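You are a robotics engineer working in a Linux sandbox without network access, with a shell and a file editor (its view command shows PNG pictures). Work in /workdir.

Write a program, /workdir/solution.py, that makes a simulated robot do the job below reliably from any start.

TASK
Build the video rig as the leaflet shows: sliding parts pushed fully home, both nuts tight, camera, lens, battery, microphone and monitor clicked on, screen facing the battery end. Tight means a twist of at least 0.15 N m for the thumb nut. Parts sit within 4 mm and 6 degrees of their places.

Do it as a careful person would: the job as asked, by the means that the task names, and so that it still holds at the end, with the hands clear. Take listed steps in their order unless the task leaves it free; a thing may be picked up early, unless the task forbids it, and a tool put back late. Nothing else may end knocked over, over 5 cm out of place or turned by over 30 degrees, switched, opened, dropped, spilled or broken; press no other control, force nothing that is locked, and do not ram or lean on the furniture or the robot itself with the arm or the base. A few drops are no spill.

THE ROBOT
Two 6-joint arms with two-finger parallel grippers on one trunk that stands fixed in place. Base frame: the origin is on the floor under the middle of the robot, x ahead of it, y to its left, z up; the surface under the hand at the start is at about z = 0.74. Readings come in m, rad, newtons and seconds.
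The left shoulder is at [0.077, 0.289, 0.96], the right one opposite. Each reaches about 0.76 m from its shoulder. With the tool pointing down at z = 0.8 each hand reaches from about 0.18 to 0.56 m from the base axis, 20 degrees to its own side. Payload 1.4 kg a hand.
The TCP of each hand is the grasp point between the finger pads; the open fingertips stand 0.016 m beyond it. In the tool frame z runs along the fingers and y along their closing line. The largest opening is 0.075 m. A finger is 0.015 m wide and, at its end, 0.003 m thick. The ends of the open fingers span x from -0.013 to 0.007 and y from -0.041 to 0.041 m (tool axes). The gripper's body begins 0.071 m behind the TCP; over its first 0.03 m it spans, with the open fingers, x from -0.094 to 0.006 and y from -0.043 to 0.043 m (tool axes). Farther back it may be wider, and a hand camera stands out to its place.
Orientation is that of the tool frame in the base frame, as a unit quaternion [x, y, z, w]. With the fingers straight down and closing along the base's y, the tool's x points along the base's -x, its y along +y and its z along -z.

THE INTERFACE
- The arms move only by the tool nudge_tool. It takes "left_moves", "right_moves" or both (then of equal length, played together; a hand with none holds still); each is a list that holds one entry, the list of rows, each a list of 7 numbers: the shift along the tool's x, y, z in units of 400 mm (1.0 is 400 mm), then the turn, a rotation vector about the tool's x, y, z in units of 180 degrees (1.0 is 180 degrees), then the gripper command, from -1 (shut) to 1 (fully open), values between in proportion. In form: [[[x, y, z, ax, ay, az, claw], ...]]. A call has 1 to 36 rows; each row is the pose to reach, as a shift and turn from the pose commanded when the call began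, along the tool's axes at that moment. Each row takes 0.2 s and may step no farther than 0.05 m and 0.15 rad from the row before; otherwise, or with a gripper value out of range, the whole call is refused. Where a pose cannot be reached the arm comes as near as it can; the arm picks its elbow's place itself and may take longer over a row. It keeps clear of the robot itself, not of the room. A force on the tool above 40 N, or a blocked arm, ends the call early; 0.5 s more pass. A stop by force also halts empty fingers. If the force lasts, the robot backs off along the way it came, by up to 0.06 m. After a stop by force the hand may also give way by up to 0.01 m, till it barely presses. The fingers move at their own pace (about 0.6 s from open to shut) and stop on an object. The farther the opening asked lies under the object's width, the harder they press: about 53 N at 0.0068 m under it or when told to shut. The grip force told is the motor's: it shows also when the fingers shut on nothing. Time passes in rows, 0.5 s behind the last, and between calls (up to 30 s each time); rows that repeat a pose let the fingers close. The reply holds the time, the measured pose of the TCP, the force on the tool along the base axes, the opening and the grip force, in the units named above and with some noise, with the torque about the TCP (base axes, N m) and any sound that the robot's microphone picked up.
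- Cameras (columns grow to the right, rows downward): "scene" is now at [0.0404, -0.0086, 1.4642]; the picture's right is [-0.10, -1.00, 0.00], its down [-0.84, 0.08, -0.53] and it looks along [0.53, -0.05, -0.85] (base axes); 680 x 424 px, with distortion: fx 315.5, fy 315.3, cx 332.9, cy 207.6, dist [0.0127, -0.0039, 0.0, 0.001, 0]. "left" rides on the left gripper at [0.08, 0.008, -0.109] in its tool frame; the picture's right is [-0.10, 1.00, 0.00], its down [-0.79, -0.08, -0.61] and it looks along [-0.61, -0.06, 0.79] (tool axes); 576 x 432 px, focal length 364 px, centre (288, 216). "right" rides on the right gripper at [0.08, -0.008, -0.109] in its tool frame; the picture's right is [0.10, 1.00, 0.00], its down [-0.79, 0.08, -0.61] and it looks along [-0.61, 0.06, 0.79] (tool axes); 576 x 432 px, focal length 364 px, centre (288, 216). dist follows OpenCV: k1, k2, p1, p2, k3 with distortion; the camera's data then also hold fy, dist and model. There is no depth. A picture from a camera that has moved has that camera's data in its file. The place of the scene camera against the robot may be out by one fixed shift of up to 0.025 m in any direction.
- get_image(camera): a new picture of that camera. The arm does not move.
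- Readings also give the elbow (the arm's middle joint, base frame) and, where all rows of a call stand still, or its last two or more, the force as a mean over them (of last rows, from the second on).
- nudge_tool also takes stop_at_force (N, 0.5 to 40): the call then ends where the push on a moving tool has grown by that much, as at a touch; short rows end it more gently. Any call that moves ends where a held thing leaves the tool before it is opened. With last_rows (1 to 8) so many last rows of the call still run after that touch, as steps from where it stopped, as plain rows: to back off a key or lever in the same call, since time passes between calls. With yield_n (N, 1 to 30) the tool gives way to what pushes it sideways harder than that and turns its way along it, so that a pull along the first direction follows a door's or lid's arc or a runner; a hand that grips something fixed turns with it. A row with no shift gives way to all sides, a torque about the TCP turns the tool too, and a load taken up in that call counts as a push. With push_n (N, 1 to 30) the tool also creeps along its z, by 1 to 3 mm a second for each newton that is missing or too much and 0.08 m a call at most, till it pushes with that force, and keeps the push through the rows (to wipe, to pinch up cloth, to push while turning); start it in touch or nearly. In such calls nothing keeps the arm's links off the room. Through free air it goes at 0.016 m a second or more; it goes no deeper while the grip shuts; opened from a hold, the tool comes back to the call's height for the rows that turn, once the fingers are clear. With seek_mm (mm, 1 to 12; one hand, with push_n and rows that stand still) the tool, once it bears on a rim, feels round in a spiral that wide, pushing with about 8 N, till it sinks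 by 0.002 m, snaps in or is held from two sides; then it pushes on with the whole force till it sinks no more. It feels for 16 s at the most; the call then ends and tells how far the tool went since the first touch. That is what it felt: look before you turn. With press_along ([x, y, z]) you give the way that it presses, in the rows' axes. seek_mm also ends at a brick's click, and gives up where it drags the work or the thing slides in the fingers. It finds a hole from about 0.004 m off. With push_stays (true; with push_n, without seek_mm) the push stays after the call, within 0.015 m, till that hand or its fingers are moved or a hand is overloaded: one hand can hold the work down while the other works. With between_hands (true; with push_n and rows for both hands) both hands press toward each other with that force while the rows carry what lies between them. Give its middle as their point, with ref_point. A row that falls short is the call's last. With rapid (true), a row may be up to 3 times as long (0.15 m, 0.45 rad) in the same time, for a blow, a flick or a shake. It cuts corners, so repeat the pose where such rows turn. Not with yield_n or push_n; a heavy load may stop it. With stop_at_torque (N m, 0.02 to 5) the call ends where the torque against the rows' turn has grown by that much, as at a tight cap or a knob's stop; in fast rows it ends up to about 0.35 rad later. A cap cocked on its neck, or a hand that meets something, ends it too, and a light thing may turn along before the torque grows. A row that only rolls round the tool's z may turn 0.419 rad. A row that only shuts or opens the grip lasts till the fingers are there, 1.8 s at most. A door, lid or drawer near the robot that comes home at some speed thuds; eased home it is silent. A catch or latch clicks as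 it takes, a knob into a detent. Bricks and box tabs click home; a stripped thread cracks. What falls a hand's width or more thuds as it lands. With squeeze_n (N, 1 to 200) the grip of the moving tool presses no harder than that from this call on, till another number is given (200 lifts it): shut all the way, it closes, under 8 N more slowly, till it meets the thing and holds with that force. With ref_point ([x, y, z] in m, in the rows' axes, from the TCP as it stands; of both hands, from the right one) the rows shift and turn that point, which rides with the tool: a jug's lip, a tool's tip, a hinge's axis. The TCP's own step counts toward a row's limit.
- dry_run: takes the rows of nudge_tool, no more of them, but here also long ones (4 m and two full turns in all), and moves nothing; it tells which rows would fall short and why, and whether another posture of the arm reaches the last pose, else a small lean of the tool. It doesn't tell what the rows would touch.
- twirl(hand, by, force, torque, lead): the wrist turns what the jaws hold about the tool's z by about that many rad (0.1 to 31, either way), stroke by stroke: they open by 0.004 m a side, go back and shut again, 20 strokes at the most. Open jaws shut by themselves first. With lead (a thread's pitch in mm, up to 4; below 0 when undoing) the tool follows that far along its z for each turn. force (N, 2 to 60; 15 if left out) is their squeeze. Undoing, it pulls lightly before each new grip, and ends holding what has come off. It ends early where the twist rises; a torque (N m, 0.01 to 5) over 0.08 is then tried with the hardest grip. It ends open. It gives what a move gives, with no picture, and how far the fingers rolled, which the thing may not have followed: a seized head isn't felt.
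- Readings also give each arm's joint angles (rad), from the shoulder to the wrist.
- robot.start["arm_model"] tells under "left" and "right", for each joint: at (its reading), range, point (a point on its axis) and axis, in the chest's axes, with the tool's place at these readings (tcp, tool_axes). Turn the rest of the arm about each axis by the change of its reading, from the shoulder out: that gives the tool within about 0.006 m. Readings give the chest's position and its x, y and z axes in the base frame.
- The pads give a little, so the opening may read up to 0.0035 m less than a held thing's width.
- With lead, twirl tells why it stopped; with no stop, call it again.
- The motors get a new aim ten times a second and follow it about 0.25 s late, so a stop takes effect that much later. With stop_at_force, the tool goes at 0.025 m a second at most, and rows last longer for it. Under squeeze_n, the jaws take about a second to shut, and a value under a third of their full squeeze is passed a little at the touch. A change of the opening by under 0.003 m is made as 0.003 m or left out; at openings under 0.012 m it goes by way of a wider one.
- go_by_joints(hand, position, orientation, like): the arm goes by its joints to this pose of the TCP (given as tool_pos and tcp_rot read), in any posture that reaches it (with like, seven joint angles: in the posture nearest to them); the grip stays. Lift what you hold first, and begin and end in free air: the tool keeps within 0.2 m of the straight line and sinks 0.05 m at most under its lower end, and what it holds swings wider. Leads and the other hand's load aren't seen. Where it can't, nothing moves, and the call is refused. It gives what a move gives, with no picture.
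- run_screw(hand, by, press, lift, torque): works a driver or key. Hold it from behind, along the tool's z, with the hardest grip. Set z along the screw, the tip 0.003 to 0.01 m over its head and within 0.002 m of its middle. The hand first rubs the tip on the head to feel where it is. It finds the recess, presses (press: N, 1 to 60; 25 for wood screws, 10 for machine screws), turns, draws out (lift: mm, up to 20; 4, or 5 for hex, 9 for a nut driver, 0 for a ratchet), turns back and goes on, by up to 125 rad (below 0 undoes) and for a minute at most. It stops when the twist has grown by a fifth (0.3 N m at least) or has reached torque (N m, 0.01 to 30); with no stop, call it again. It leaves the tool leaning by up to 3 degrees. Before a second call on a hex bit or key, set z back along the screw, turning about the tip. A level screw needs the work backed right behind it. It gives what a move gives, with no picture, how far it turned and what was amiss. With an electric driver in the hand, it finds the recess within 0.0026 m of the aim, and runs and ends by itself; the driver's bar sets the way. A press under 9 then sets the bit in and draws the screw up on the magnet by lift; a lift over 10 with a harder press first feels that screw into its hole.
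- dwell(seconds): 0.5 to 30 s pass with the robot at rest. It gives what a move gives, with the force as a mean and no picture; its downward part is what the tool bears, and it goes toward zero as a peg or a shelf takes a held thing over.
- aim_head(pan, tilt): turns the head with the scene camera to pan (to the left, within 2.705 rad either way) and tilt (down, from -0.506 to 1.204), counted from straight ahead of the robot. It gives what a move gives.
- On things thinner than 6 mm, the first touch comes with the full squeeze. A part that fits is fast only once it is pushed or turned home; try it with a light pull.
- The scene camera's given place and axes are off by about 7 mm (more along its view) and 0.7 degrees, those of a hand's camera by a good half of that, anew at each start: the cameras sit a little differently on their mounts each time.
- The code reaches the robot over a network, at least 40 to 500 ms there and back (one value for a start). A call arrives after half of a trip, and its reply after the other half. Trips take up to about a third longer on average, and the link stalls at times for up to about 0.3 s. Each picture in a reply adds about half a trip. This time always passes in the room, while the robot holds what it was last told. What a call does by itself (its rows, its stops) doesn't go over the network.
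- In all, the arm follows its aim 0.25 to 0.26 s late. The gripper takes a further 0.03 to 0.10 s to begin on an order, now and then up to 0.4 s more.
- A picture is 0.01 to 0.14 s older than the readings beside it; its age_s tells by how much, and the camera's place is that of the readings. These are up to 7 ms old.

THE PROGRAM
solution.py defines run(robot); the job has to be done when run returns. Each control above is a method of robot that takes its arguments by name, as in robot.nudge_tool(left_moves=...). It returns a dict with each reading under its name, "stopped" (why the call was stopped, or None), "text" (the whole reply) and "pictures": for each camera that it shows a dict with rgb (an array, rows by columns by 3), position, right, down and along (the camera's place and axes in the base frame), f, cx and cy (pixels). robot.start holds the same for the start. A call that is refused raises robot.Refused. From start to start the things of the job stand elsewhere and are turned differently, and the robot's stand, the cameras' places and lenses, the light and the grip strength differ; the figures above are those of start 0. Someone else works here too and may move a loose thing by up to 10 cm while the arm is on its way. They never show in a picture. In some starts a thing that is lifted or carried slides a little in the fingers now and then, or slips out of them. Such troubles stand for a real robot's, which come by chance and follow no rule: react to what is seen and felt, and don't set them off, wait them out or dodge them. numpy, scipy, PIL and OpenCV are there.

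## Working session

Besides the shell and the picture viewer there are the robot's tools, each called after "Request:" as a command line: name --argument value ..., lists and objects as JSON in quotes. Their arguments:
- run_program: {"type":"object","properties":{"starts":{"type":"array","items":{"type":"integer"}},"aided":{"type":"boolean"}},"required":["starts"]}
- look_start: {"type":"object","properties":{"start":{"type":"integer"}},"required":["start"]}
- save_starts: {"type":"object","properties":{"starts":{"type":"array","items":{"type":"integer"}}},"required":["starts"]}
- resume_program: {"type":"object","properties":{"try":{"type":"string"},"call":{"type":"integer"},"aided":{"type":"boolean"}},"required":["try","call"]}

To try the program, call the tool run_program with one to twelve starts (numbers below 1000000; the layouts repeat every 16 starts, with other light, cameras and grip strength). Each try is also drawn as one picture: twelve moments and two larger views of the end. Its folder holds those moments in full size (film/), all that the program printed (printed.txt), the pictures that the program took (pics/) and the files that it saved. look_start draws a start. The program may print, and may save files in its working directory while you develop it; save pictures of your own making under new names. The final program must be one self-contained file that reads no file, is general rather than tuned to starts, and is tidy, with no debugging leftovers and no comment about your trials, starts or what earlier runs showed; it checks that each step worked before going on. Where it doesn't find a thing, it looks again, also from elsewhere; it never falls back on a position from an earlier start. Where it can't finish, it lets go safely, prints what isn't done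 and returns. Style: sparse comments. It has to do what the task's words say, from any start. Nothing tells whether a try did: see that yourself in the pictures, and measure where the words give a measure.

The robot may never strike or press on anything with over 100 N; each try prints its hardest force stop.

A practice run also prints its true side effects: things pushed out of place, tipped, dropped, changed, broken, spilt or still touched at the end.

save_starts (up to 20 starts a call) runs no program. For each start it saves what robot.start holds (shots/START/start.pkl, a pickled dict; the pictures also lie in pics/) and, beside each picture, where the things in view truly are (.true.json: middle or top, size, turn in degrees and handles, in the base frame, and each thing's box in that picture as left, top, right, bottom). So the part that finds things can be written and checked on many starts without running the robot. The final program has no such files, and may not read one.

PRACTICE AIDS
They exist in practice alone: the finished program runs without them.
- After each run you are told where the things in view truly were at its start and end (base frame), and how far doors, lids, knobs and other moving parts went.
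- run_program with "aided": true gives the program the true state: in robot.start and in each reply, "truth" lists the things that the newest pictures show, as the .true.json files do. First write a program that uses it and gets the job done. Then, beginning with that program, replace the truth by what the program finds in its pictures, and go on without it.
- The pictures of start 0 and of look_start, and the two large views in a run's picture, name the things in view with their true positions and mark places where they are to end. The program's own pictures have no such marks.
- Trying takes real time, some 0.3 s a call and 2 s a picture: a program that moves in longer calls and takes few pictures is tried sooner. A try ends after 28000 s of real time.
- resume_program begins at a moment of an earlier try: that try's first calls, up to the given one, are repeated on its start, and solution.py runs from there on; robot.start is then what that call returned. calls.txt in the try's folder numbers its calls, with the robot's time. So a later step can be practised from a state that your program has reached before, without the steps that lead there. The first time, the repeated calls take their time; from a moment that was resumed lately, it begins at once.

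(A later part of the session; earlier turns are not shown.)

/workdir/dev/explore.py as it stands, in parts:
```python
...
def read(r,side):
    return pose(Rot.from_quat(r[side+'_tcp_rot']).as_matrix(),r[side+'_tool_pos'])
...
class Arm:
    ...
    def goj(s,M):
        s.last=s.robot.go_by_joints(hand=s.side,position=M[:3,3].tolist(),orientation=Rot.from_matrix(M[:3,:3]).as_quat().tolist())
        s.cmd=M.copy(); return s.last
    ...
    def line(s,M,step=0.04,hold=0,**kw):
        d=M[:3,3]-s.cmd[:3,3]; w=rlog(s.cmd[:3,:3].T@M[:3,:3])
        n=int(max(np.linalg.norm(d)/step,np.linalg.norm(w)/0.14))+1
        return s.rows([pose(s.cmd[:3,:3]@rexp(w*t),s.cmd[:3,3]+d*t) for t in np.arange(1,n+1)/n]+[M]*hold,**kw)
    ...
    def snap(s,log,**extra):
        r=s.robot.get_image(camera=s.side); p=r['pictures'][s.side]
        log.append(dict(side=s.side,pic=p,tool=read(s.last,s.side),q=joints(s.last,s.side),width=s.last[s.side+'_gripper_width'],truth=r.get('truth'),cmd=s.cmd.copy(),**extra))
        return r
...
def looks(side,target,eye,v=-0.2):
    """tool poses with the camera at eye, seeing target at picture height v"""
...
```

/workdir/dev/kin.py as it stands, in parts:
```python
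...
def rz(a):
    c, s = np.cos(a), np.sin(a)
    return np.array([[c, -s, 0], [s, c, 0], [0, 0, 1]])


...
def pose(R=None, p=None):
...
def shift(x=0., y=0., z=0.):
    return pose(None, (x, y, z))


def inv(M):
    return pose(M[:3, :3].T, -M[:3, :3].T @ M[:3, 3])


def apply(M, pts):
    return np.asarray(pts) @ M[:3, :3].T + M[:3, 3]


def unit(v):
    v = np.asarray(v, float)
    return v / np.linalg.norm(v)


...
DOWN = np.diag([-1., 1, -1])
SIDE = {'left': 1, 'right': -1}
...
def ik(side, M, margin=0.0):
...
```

View /workdir/tmp/m.png

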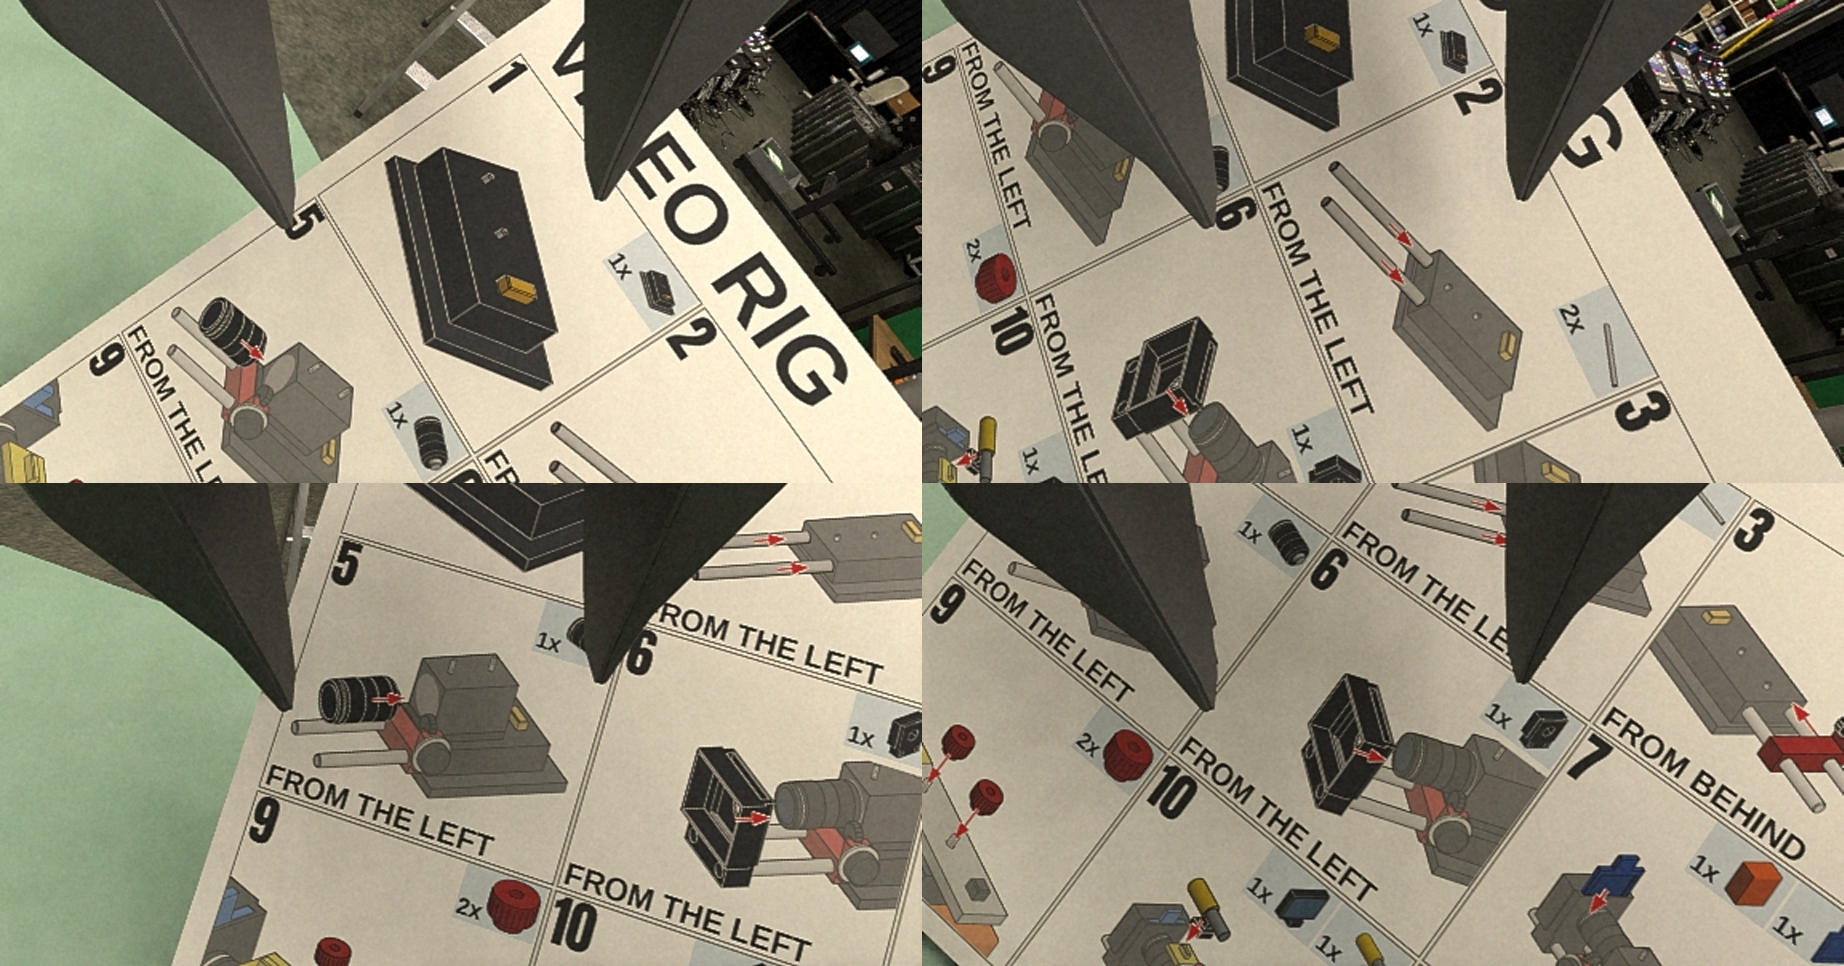

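View /workdir/tmp/m2.png

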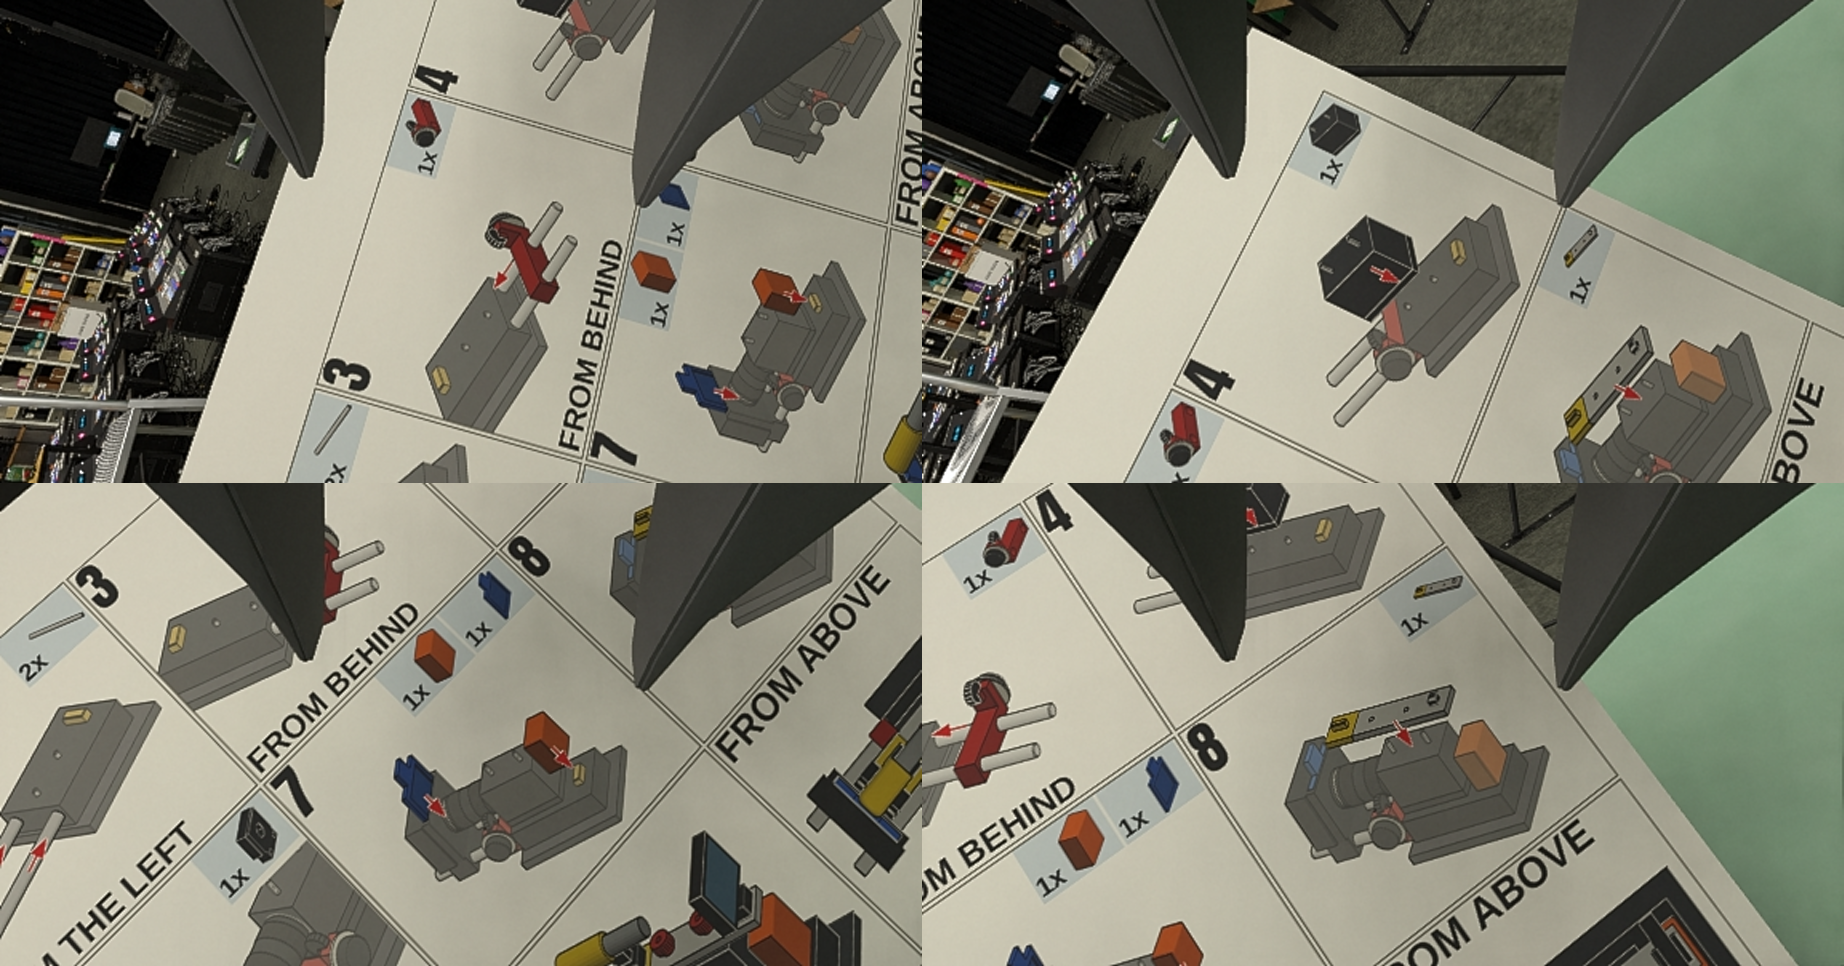

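```bash
cd /workdir; cat >> dev/explore.py <<'E'
import json,glob
def truths(s):
    th={}
    for c in ['scene','left','right']:
        for t in json.load(open(f'/workdir/shots/{s}/pics/000_{c}.true.json'))['things']:
            th[(t['name'],tuple(t['centre']))]=t
    return list(th.values())
def dense_hull():
    pts=[]
    for z,x0,x1,y in [(0.016,-0.013,0.007,.041),(-0.005,-0.025,0.007,.048),(-0.03,-0.045,0.007,.055),(-0.05,-0.07,0.007,.06),(-0.071,-0.094,0.007,.065),(-0.1,-0.094,0.1,.05),(-0.13,-0.08,0.1,.04),(-0.18,-0.085,0,.04),(-0.24,-0.1,0,.05)]:
        for x in np.linspace(x0,x1,int((x1-x0)/0.02)+2):
            for yy in np.linspace(-y,y,6): pts.append((x,yy,z))
    return np.array(pts)
DH=dense_hull()
def clearance(M,things,side,q):
    h=np.vstack([apply(M,DH)]); d=h[:,2].min()-0.74
    for t in things:
        r=np.hypot(*sorted(t['size'])[1:])/2
        dd=np.maximum(np.hypot(*(h[:,:2]-t['centre'][:2]).T)-r,h[:,2]-t['foot_top_z'][1])
        d=min(d,dd.min())
    lf=h[(h[:,1]>-0.27)&(h[:,1]<0.36)&(h[:,2]<1.05)]
    if len(lf): d=min(d,(0.63+(lf[:,2]-0.74)*0.3-lf[:,0]).min())
    d=min(d,np.maximum(h[:,0]-0.17,h[:,2]-0.95).min())
    return d
E
cat > solution.py <<'E'
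import sys; sys.path.insert(0,'/workdir/dev')
from explore import *
def run(robot):
    s=int(os.getcwd().split('start')[-1])%16
    A={s:Arm(robot,s) for s in SIDE}; log=[]
    th=truths(s)
    park=lambda side:pose(rz(0.9*SIDE[side])@DOWN,(0.22,0.52*SIDE[side],1.02))
    for side in SIDE: A[side].goj(park(side))
    jobs={'left':[],'right':[]}
    seen=set()
    for t in th:
        if t['name'] in seen or t['name'] in('leaflet','support rod','filter rest','lens rest'): continue
        seen.add(t['name'])
        c=np.array(t['centre']); big=max(t['size'])
        for el,azs in ((22,range(0,360,45)),(50,range(20,360,90)),(88,[0])):
            if t['name']=='thumb nut': azs=list(azs)[::2]
            for az in azs:
                best=None
                for side in SIDE:
                  for dist in (0.1+big*0.45,0.13+big*0.45,0.17+big*0.45,0.22+big*0.45):
                   for e2 in (el,el+10):
                    e,a_=np.radians([e2,az+t['yaw']])
                    eye=c+dist*np.array([np.cos(e)*np.cos(a_),np.cos(e)*np.sin(a_),np.sin(e)])
                    for M,q in looks(side,c,eye,-0.25):
                        sc=dist*10+(e2-el)*0.05+M[2,2]*0.2
                        if best is not None and sc>best[0]: continue
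                        U=M.copy();U[2,3]+=max(0,0.93-apply(M,DH)[:,2].min())
                        if not all(ik(side,shift(z=(U[2,3]-M[2,3])*k)@M,0.03) is not None for k in (.33,.66,1)): continue
                        if clearance(M,th,side,q)<0.015: continue
                        best=(sc,side,M,U,q)
                if best: jobs[best[1]].append((t['name'],el,az)+best[2:])
    for side in SIDE:
        a=A[side]
        for name,el,az,M,U,q in jobs[side]:
            try:
                a.goj(U); a.line(M,hold=1); a.snap(log,name=name,el=el,az=az); a.line(U)
            except robot.Refused as e: print(name,el,az,e)
        a.goj(park(side))
    print(len(log))
    pickle.dump(log,open('log.pkl','wb'))
E
```

```text
(no output)
```

Request:
run_program --starts '[1,12]' --aided true

```text
start 1: the program ran to its end; ended at 375 s after 320 calls; force stops 0; side effects: none; picture: runs/006_start1/film.png
truly, at the start (base frame, m): rig base middle [0.358, -0.113, 0.769], turned 98.0 degrees; support rod middle [0.189, 0.262, 0.759], turned -179.0 degrees; support rod middle [0.239, 0.262, 0.759], turned -179.0 degrees; focus unit middle [0.394, 0.102, 0.774], turned -24.0 degrees; matte box middle [0.499, 0.137, 0.794], turned -26.0 degrees; filter frame middle [0.399, 0.359, 0.795], turned -96.0 degrees; top plate middle [0.514, -0.177, 0.749], turned -121.0 degrees; box camera middle [0.349, -0.407, 0.769], turned 2.0 degrees; camera lens middle [0.231, 0.055, 0.77], turned 168.0 degrees; rig battery middle [0.479, -0.363, 0.756], turned 160.0 degrees; thumb nut middle [0.418, 0.273, 0.748], turned 108.0 degrees; thumb nut middle [0.192, -0.419, 0.748], turned 37.0 degrees; camera microphone middle [0.608, -0.469, 0.755], turned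 -30.0 degrees; camera monitor middle [0.291, -0.282, 0.752], turned 163.0 degrees; filter rest middle [0.399, 0.359, 0.755], turned -96.0 degrees; rod rest middle [0.214, 0.262, 0.749], turned -89.0 degrees
truly, at the end (base frame, m): rig base middle [0.358, -0.113, 0.769], turned 98.0 degrees; support rod middle [0.189, 0.262, 0.759], turned -179.0 degrees; support rod middle [0.239, 0.262, 0.759], turned -179.0 degrees; focus unit middle [0.394, 0.102, 0.774], turned -24.0 degrees; matte box middle [0.499, 0.137, 0.794], turned -26.0 degrees; filter frame middle [0.399, 0.359, 0.795], turned -96.0 degrees; top plate middle [0.514, -0.177, 0.749], turned -121.0 degrees; box camera middle [0.349, -0.407, 0.769], turned 2.0 degrees; camera lens middle [0.231, 0.055, 0.77], turned 168.0 degrees; rig battery middle [0.479, -0.363, 0.756], turned 160.0 degrees; thumb nut middle [0.418, 0.273, 0.748], turned 108.0 degrees; thumb nut middle [0.192, -0.419, 0.748], turned 37.0 degrees; camera microphone middle [0.608, -0.469, 0.755], turned -30.0 degrees; camera monitor middle [0.291, -0.282, 0.752], turned 163.0 degrees; filter rest middle [0.399, 0.359, 0.755], turned -96.0 degrees; rod rest middle [0.214, 0.262, 0.749], turned -89.0 degrees
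79

start 12: the program ran to its end; ended at 503 s after 344 calls; force stops 0; side effects: none; picture: runs/006_start12/film.png
truly, at the start (base frame, m): rig base middle [0.492, -0.105, 0.769], turned -45.0 degrees; support rod middle [0.25, 0.216, 0.759], turned -174.0 degrees; support rod middle [0.3, 0.221, 0.759], turned -174.0 degrees; focus unit middle [0.435, 0.246, 0.774], turned -144.0 degrees; matte box middle [0.418, 0.092, 0.794], turned 165.0 degrees; filter frame middle [0.47, 0.384, 0.795], turned -66.0 degrees; top plate middle [0.52, -0.282, 0.749], turned 8.0 degrees; box camera middle [0.357, -0.334, 0.769], turned 99.0 degrees; camera lens middle [0.291, -0.031, 0.77], turned 154.0 degrees; rig battery middle [0.323, -0.477, 0.756], turned 174.0 degrees; thumb nut middle [0.25, -0.173, 0.748], turned -13.0 degrees; thumb nut middle [0.41, -0.448, 0.748], turned -156.0 degrees; camera microphone middle [0.538, -0.534, 0.755], turned 44.0 degrees; camera monitor middle [0.49, -0.385, 0.752], turned -111.0 degrees; filter rest middle [0.47, 0.384, 0.755], turned -66.0 degrees; rod rest middle [0.275, 0.218, 0.749], turned -84.0 degrees
truly, at the end (base frame, m): rig base middle [0.492, -0.105, 0.769], turned -45.0 degrees; support rod middle [0.25, 0.216, 0.759], turned -174.0 degrees; support rod middle [0.3, 0.221, 0.759], turned -174.0 degrees; focus unit middle [0.435, 0.246, 0.774], turned -144.0 degrees; matte box middle [0.418, 0.092, 0.794], turned 165.0 degrees; filter frame middle [0.47, 0.384, 0.795], turned -66.0 degrees; top plate middle [0.52, -0.282, 0.749], turned 8.0 degrees; box camera middle [0.357, -0.334, 0.769], turned 99.0 degrees; camera lens middle [0.291, -0.031, 0.77], turned 154.0 degrees; rig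 battery middle [0.323, -0.477, 0.756], turned 174.0 degrees; thumb nut middle [0.25, -0.173, 0.748], turned -13.0 degrees; thumb nut middle [0.41, -0.448, 0.748], turned -156.0 degrees; camera microphone middle [0.538, -0.534, 0.755], turned 44.0 degrees; camera monitor middle [0.49, -0.385, 0.752], turned -111.0 degrees; filter rest middle [0.47, 0.384, 0.755], turned -66.0 degrees; rod rest middle [0.275, 0.218, 0.749], turned -84.0 degrees
85
```

```bash
cd /workdir; cat > dev/crops.py <<'E'
import sys; sys.path.insert(0,'/workdir/dev')
import pickle,cv2,numpy as np
from kin import *
def campose(p): return pose(np.array([p['right'],p['down'],p['along']]).T,p['position'])
def upright(l,c,half,size=380,gamma=0.55):
    p=l['pic']; C=campose(p)
    tr=[t for t in l['truth'] if t['name']==l['name']]
    d=c-C[:3,3]; dist=np.linalg.norm(d); d=d/dist
    if tr and l['name']!='thumb nut':
        b=tr[0]['box']; d=unit(C[:3,:3]@[((b[0]+b[2])/2-288)/364,((b[1]+b[3])/2-216)/364,1])
    r=unit(np.cross(d,Z)); dn=np.cross(d,r)
    f=size/2/(half/dist)
    K=np.array([[p['f'],0,p['cx']],[0,p['f'],p['cy']],[0,0,1]]);K2=np.array([[f,0,size/2],[0,f,size/2],[0,0,1]])
    H=K@C[:3,:3].T@np.array([r,dn,d]).T@np.linalg.inv(K2)
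    im=cv2.warpPerspective(p['rgb'][...,::-1],H,(size,size),flags=cv2.INTER_CUBIC|cv2.WARP_INVERSE_MAP)
    return (255*(im/255.)**gamma).astype(np.uint8)
if __name__=='__main__':
    from explore import truths
    name,half=sys.argv[1],float(sys.argv[2]); ims=[]
    for s in (1,12):
        log=pickle.load(open(f'runs/006_start{s}/log.pkl','rb'))
        c=np.array([t for t in truths(s) if t['name']==name][0]['centre'])
        for i,l in enumerate(log):
            if l['name']==name:
                im=upright(l,c,half,320); cv2.putText(im,f"{s}:{i} el{l['el']} az{l['az']}",(3,12),0,0.45,(0,0,255),1); ims.append(im)
    print(len(ims))
    ims=ims[:20]
    while len(ims)%5: ims.append(ims[0]*0)
    cv2.imwrite('tmp/m.png',np.vstack([np.hstack(ims[i:i+5]) for i in range(0,len(ims),5)]))
E
python3 dev/crops.py "rig base" 0.11
```

```text
Traceback (most recent call last):
  File "/workdir/dev/crops.py", line 25, in <module>
    im=upright(l,c,half,320); cv2.putText(im,f"{s}:{i} el{l['el']} az{l['az']}",(3,12),0,0.45,(0,0,255),1); ims.append(im)
  File "/workdir/dev/crops.py", line 10, in upright
    b=tr[0]['box']; d=unit(C[:3,:3]@[((b[0]+b[2])/2-288)/364,((b[1]+b[3])/2-216)/364,1])
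      ~~~~~^^^^^^^
KeyError: 'box'
```

View /workdir/tmp/m.png

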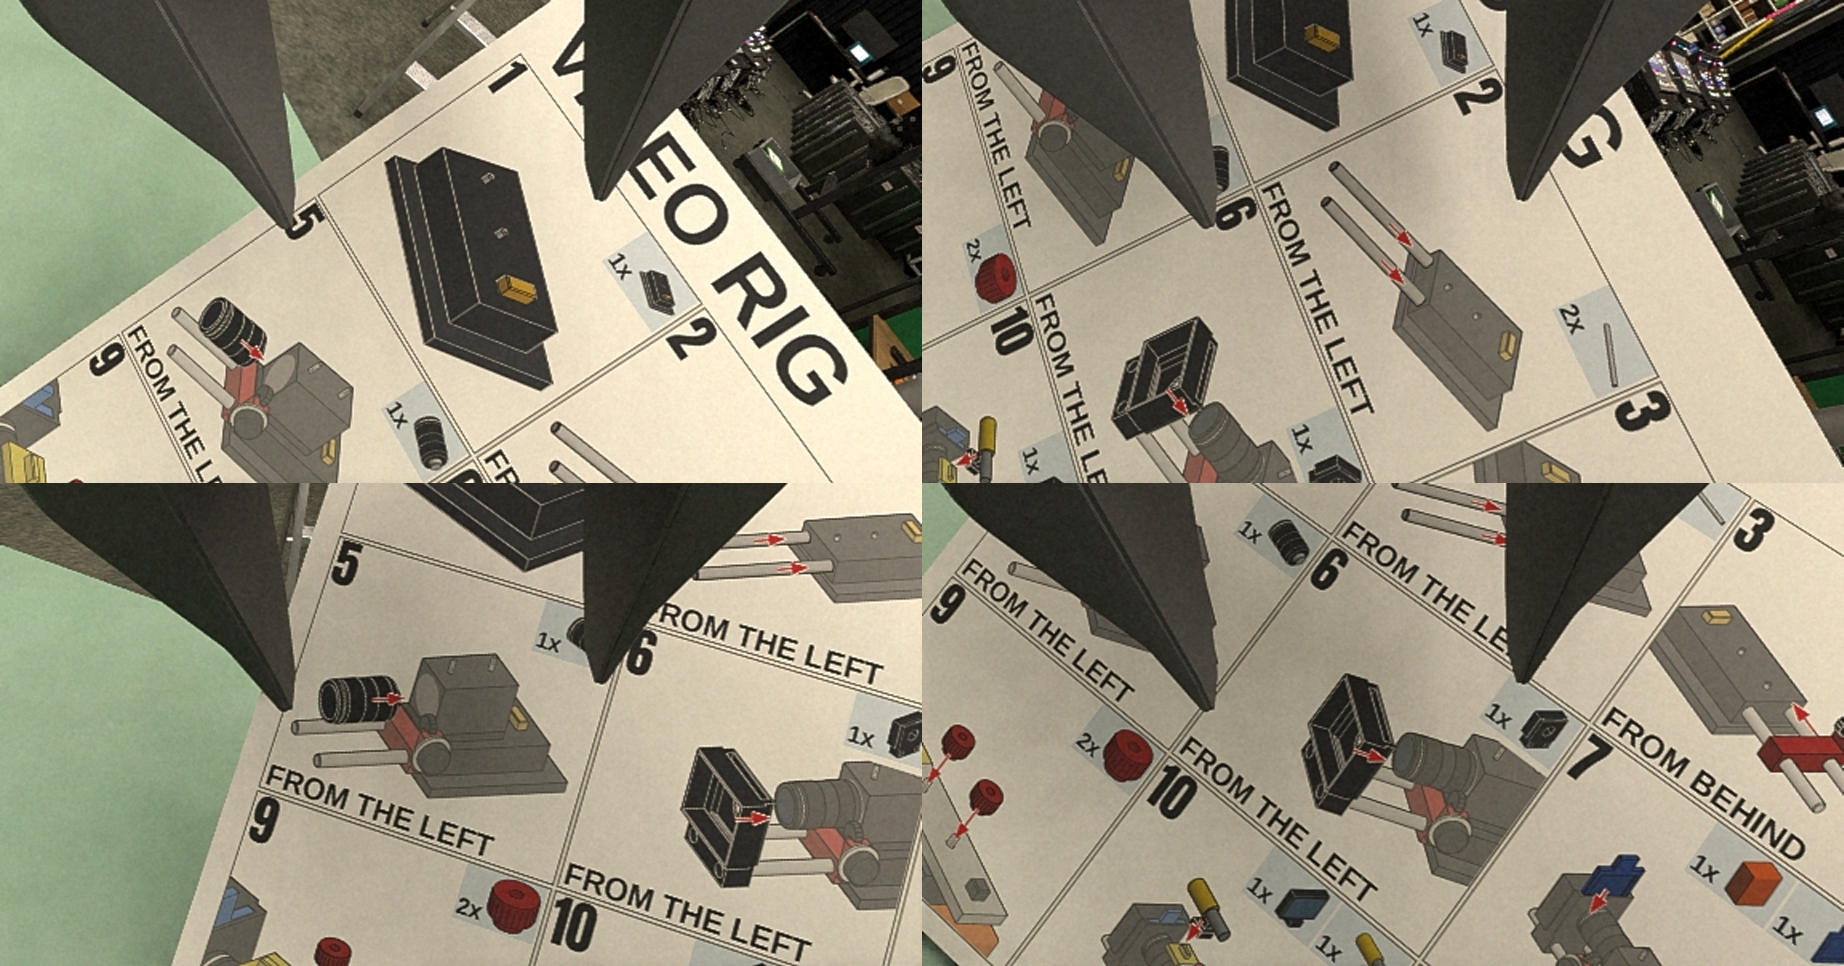

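```bash
cd /workdir; python3 - <<'E'
import re
s=open('dev/crops.py').read()
a=s.index("    if tr and"); b=s.index("    r=unit")
open('dev/crops.py','w').write(s[:a]+s[b:])
import pickle
print(pickle.load(open('runs/006_start1/log.pkl','rb'))[0]['truth'][:2])
E
python3 dev/crops.py "rig base" 0.11
```

```text
[{'name': 'rig base', 'centre': [0.358, -0.113, 0.769], 'size': [0.165, 0.13, 0.058], 'yaw': 98.0, 'tilt': 0, 'foot_top_z': [0.74, 0.798]}, {'name': 'support rod', 'centre': [0.189, 0.262, 0.759], 'size': [0.015, 0.015, 0.2], 'yaw': -179.0, 'tilt': 90, 'foot_top_z': [0.752, 0.767]}]
18
```

View /workdir/tmp/m.png

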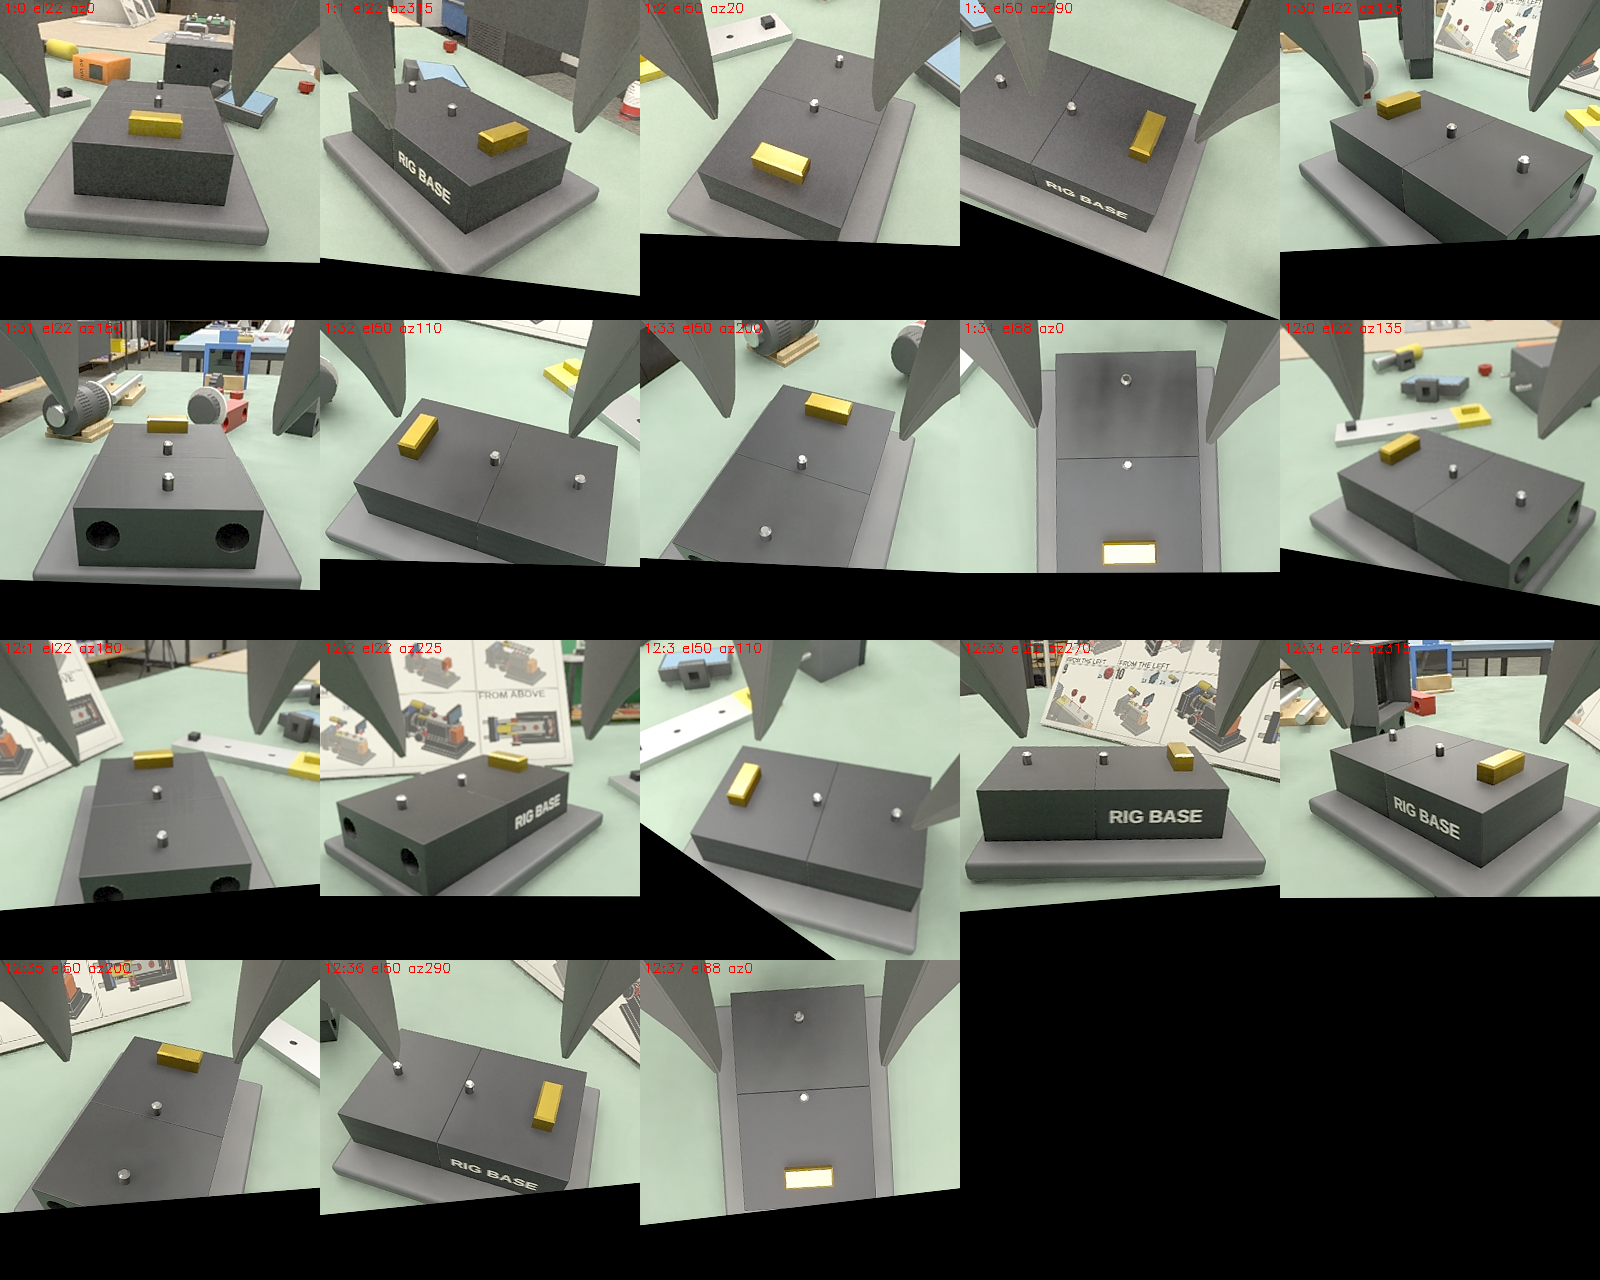

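```bash
cd /workdir; python3 dev/crops.py "focus unit" 0.08; cp tmp/m.png tmp/m1.png;  python3 dev/crops.py "matte box" 0.08; cp tmp/m.png tmp/m2.png; python3 dev/crops.py "box camera" 0.08; cp tmp/m.png tmp/m3.png
```

```text
14
18
13
```

View /workdir/tmp/m1.png

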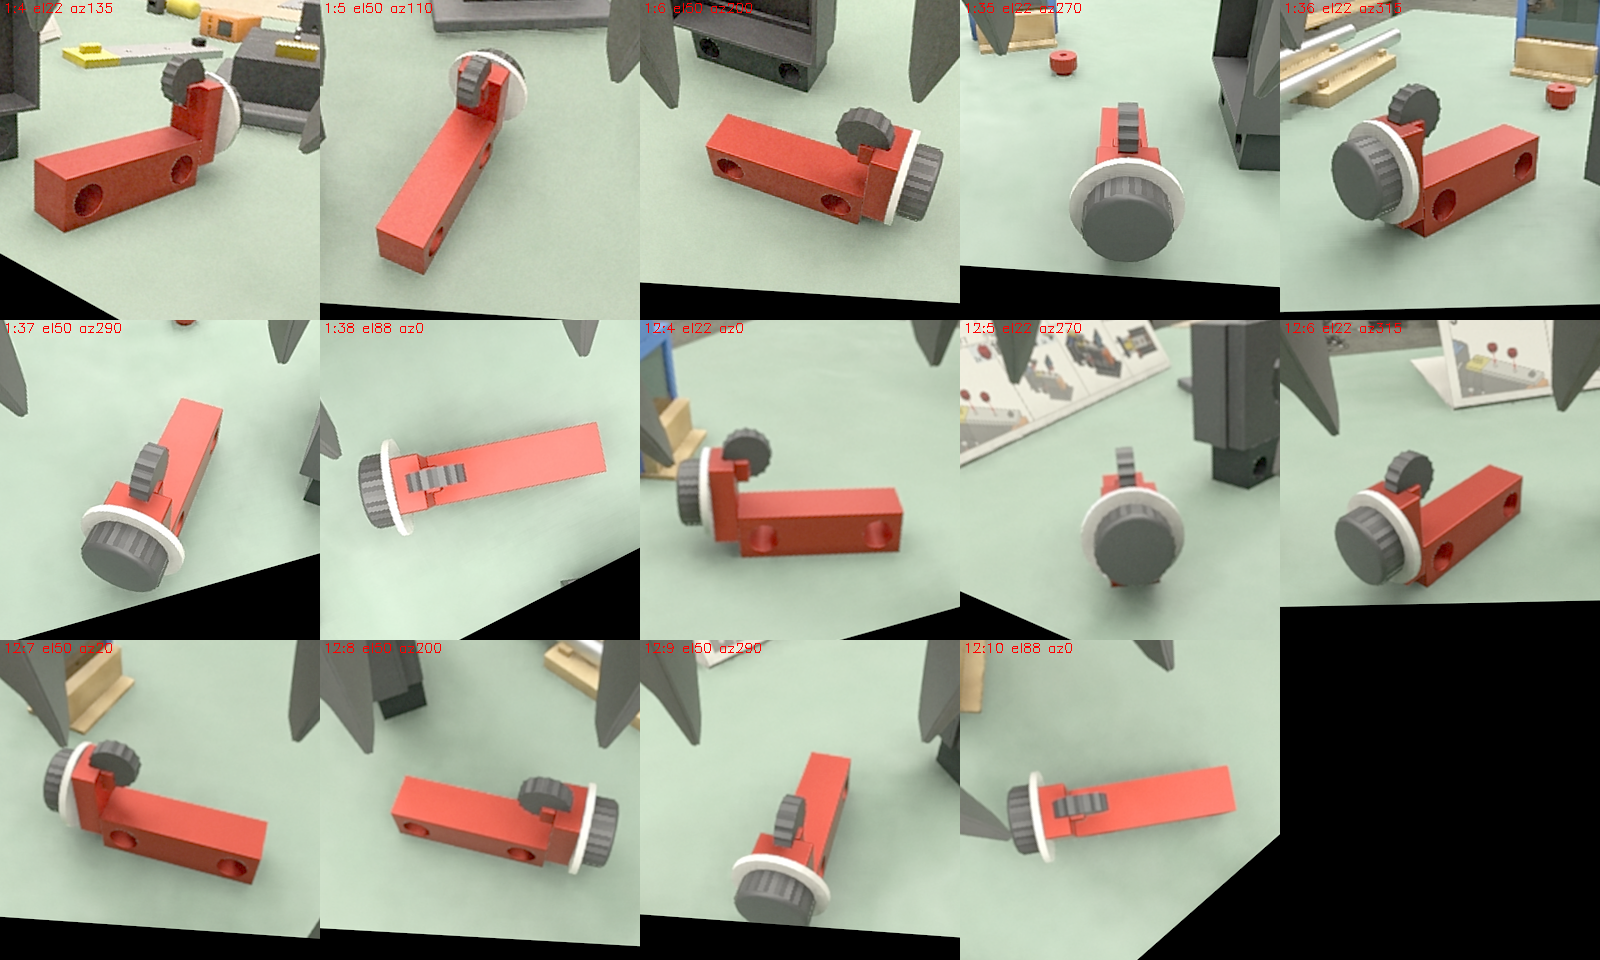

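View /workdir/tmp/m2.png

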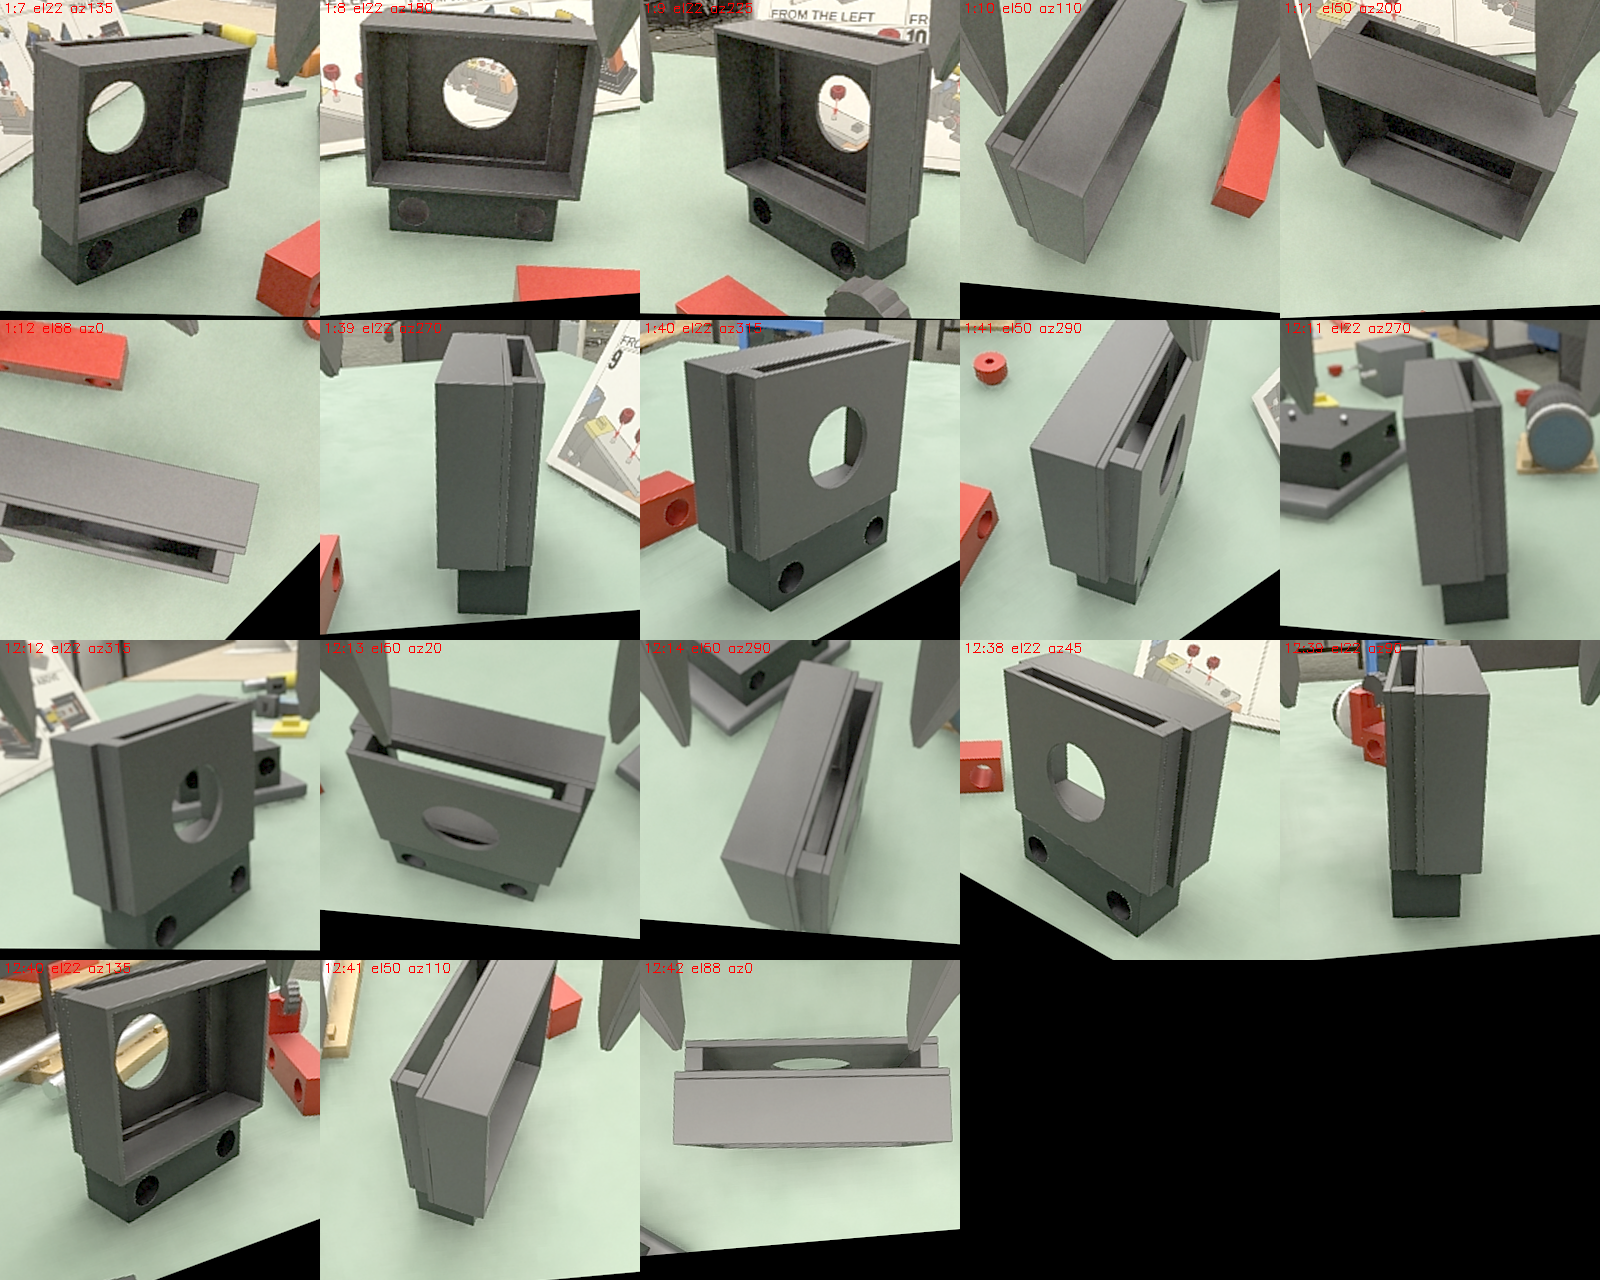

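View /workdir/tmp/m3.png

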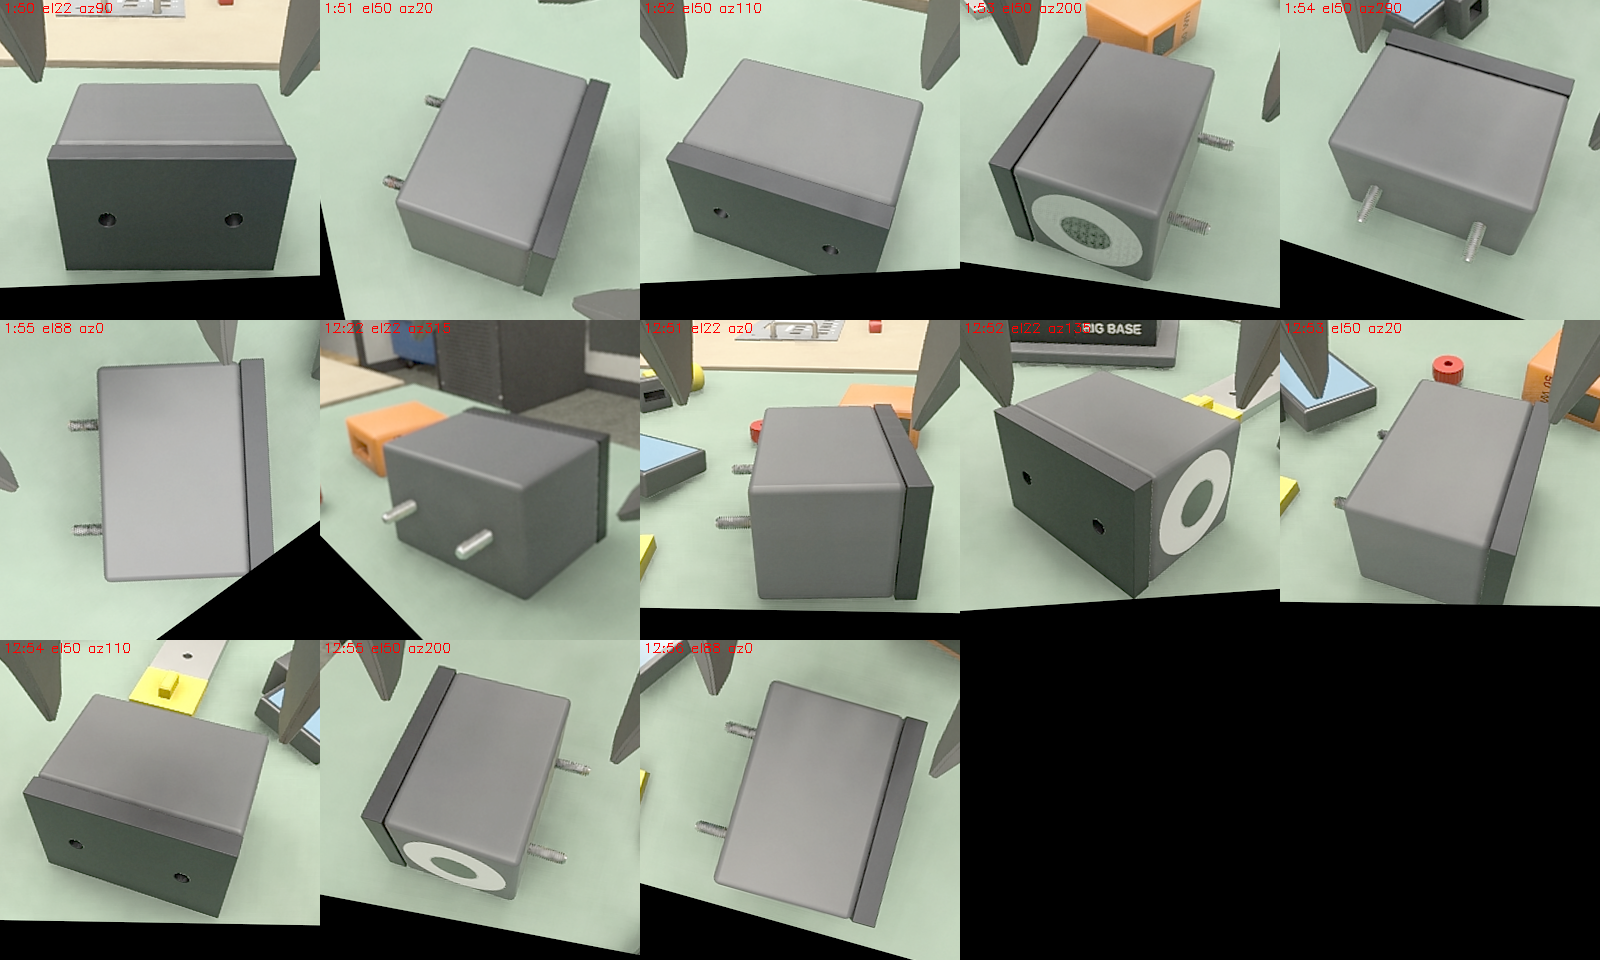

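```bash
cd /workdir; cat > tmp/a.py <<'E'
import sys; sys.path.insert(0,'dev')
from crops import *
from explore import truths
def sheet(specs,out):
    ims=[]
    for name,half,n in specs:
        got=[]
        for s in (1,12):
            log=pickle.load(open(f'runs/006_start{s}/log.pkl','rb'))
            c=np.array([t for t in truths(s) if t['name']==name][0]['centre'])
            for i,l in enumerate(log):
                if l['name']==name and (l['el'],l['az']) not in [g[0] for g in got]:
                    im=upright(l,c,half,320); cv2.putText(im,f"{s}:{i} el{l['el']} az{l['az']}",(3,12),0,0.45,(0,0,255),1); got.append(((l['el'],l['az']),im))
        got.sort(key=lambda g:g[0]); print(name,len(got))
        ims+=[got[int(round(k))][1] for k in np.linspace(0,len(got)-1,min(n,len(got)))]
    while len(ims)%5: ims.append(ims[0]*0)
    cv2.imwrite(out,np.vstack([np.hstack(ims[i:i+5]) for i in range(0,len(ims),5)]))
sheet([('camera lens',0.065,8),('rig battery',0.055,8),('thumb nut',0.03,4)],'tmp/m1.png')
sheet([('camera microphone',0.07,7),('camera monitor',0.06,8),('top plate',0.1,5)],'tmp/m2.png')
sheet([('filter frame',0.075,6),('rod rest',0.11,4)],'tmp/m3.png')
E
python3 tmp/a.py
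```

```text
camera lens 7
rig battery 10
thumb nut 3
camera microphone 10
camera monitor 9
top plate 13
filter frame 9
rod rest 8
```

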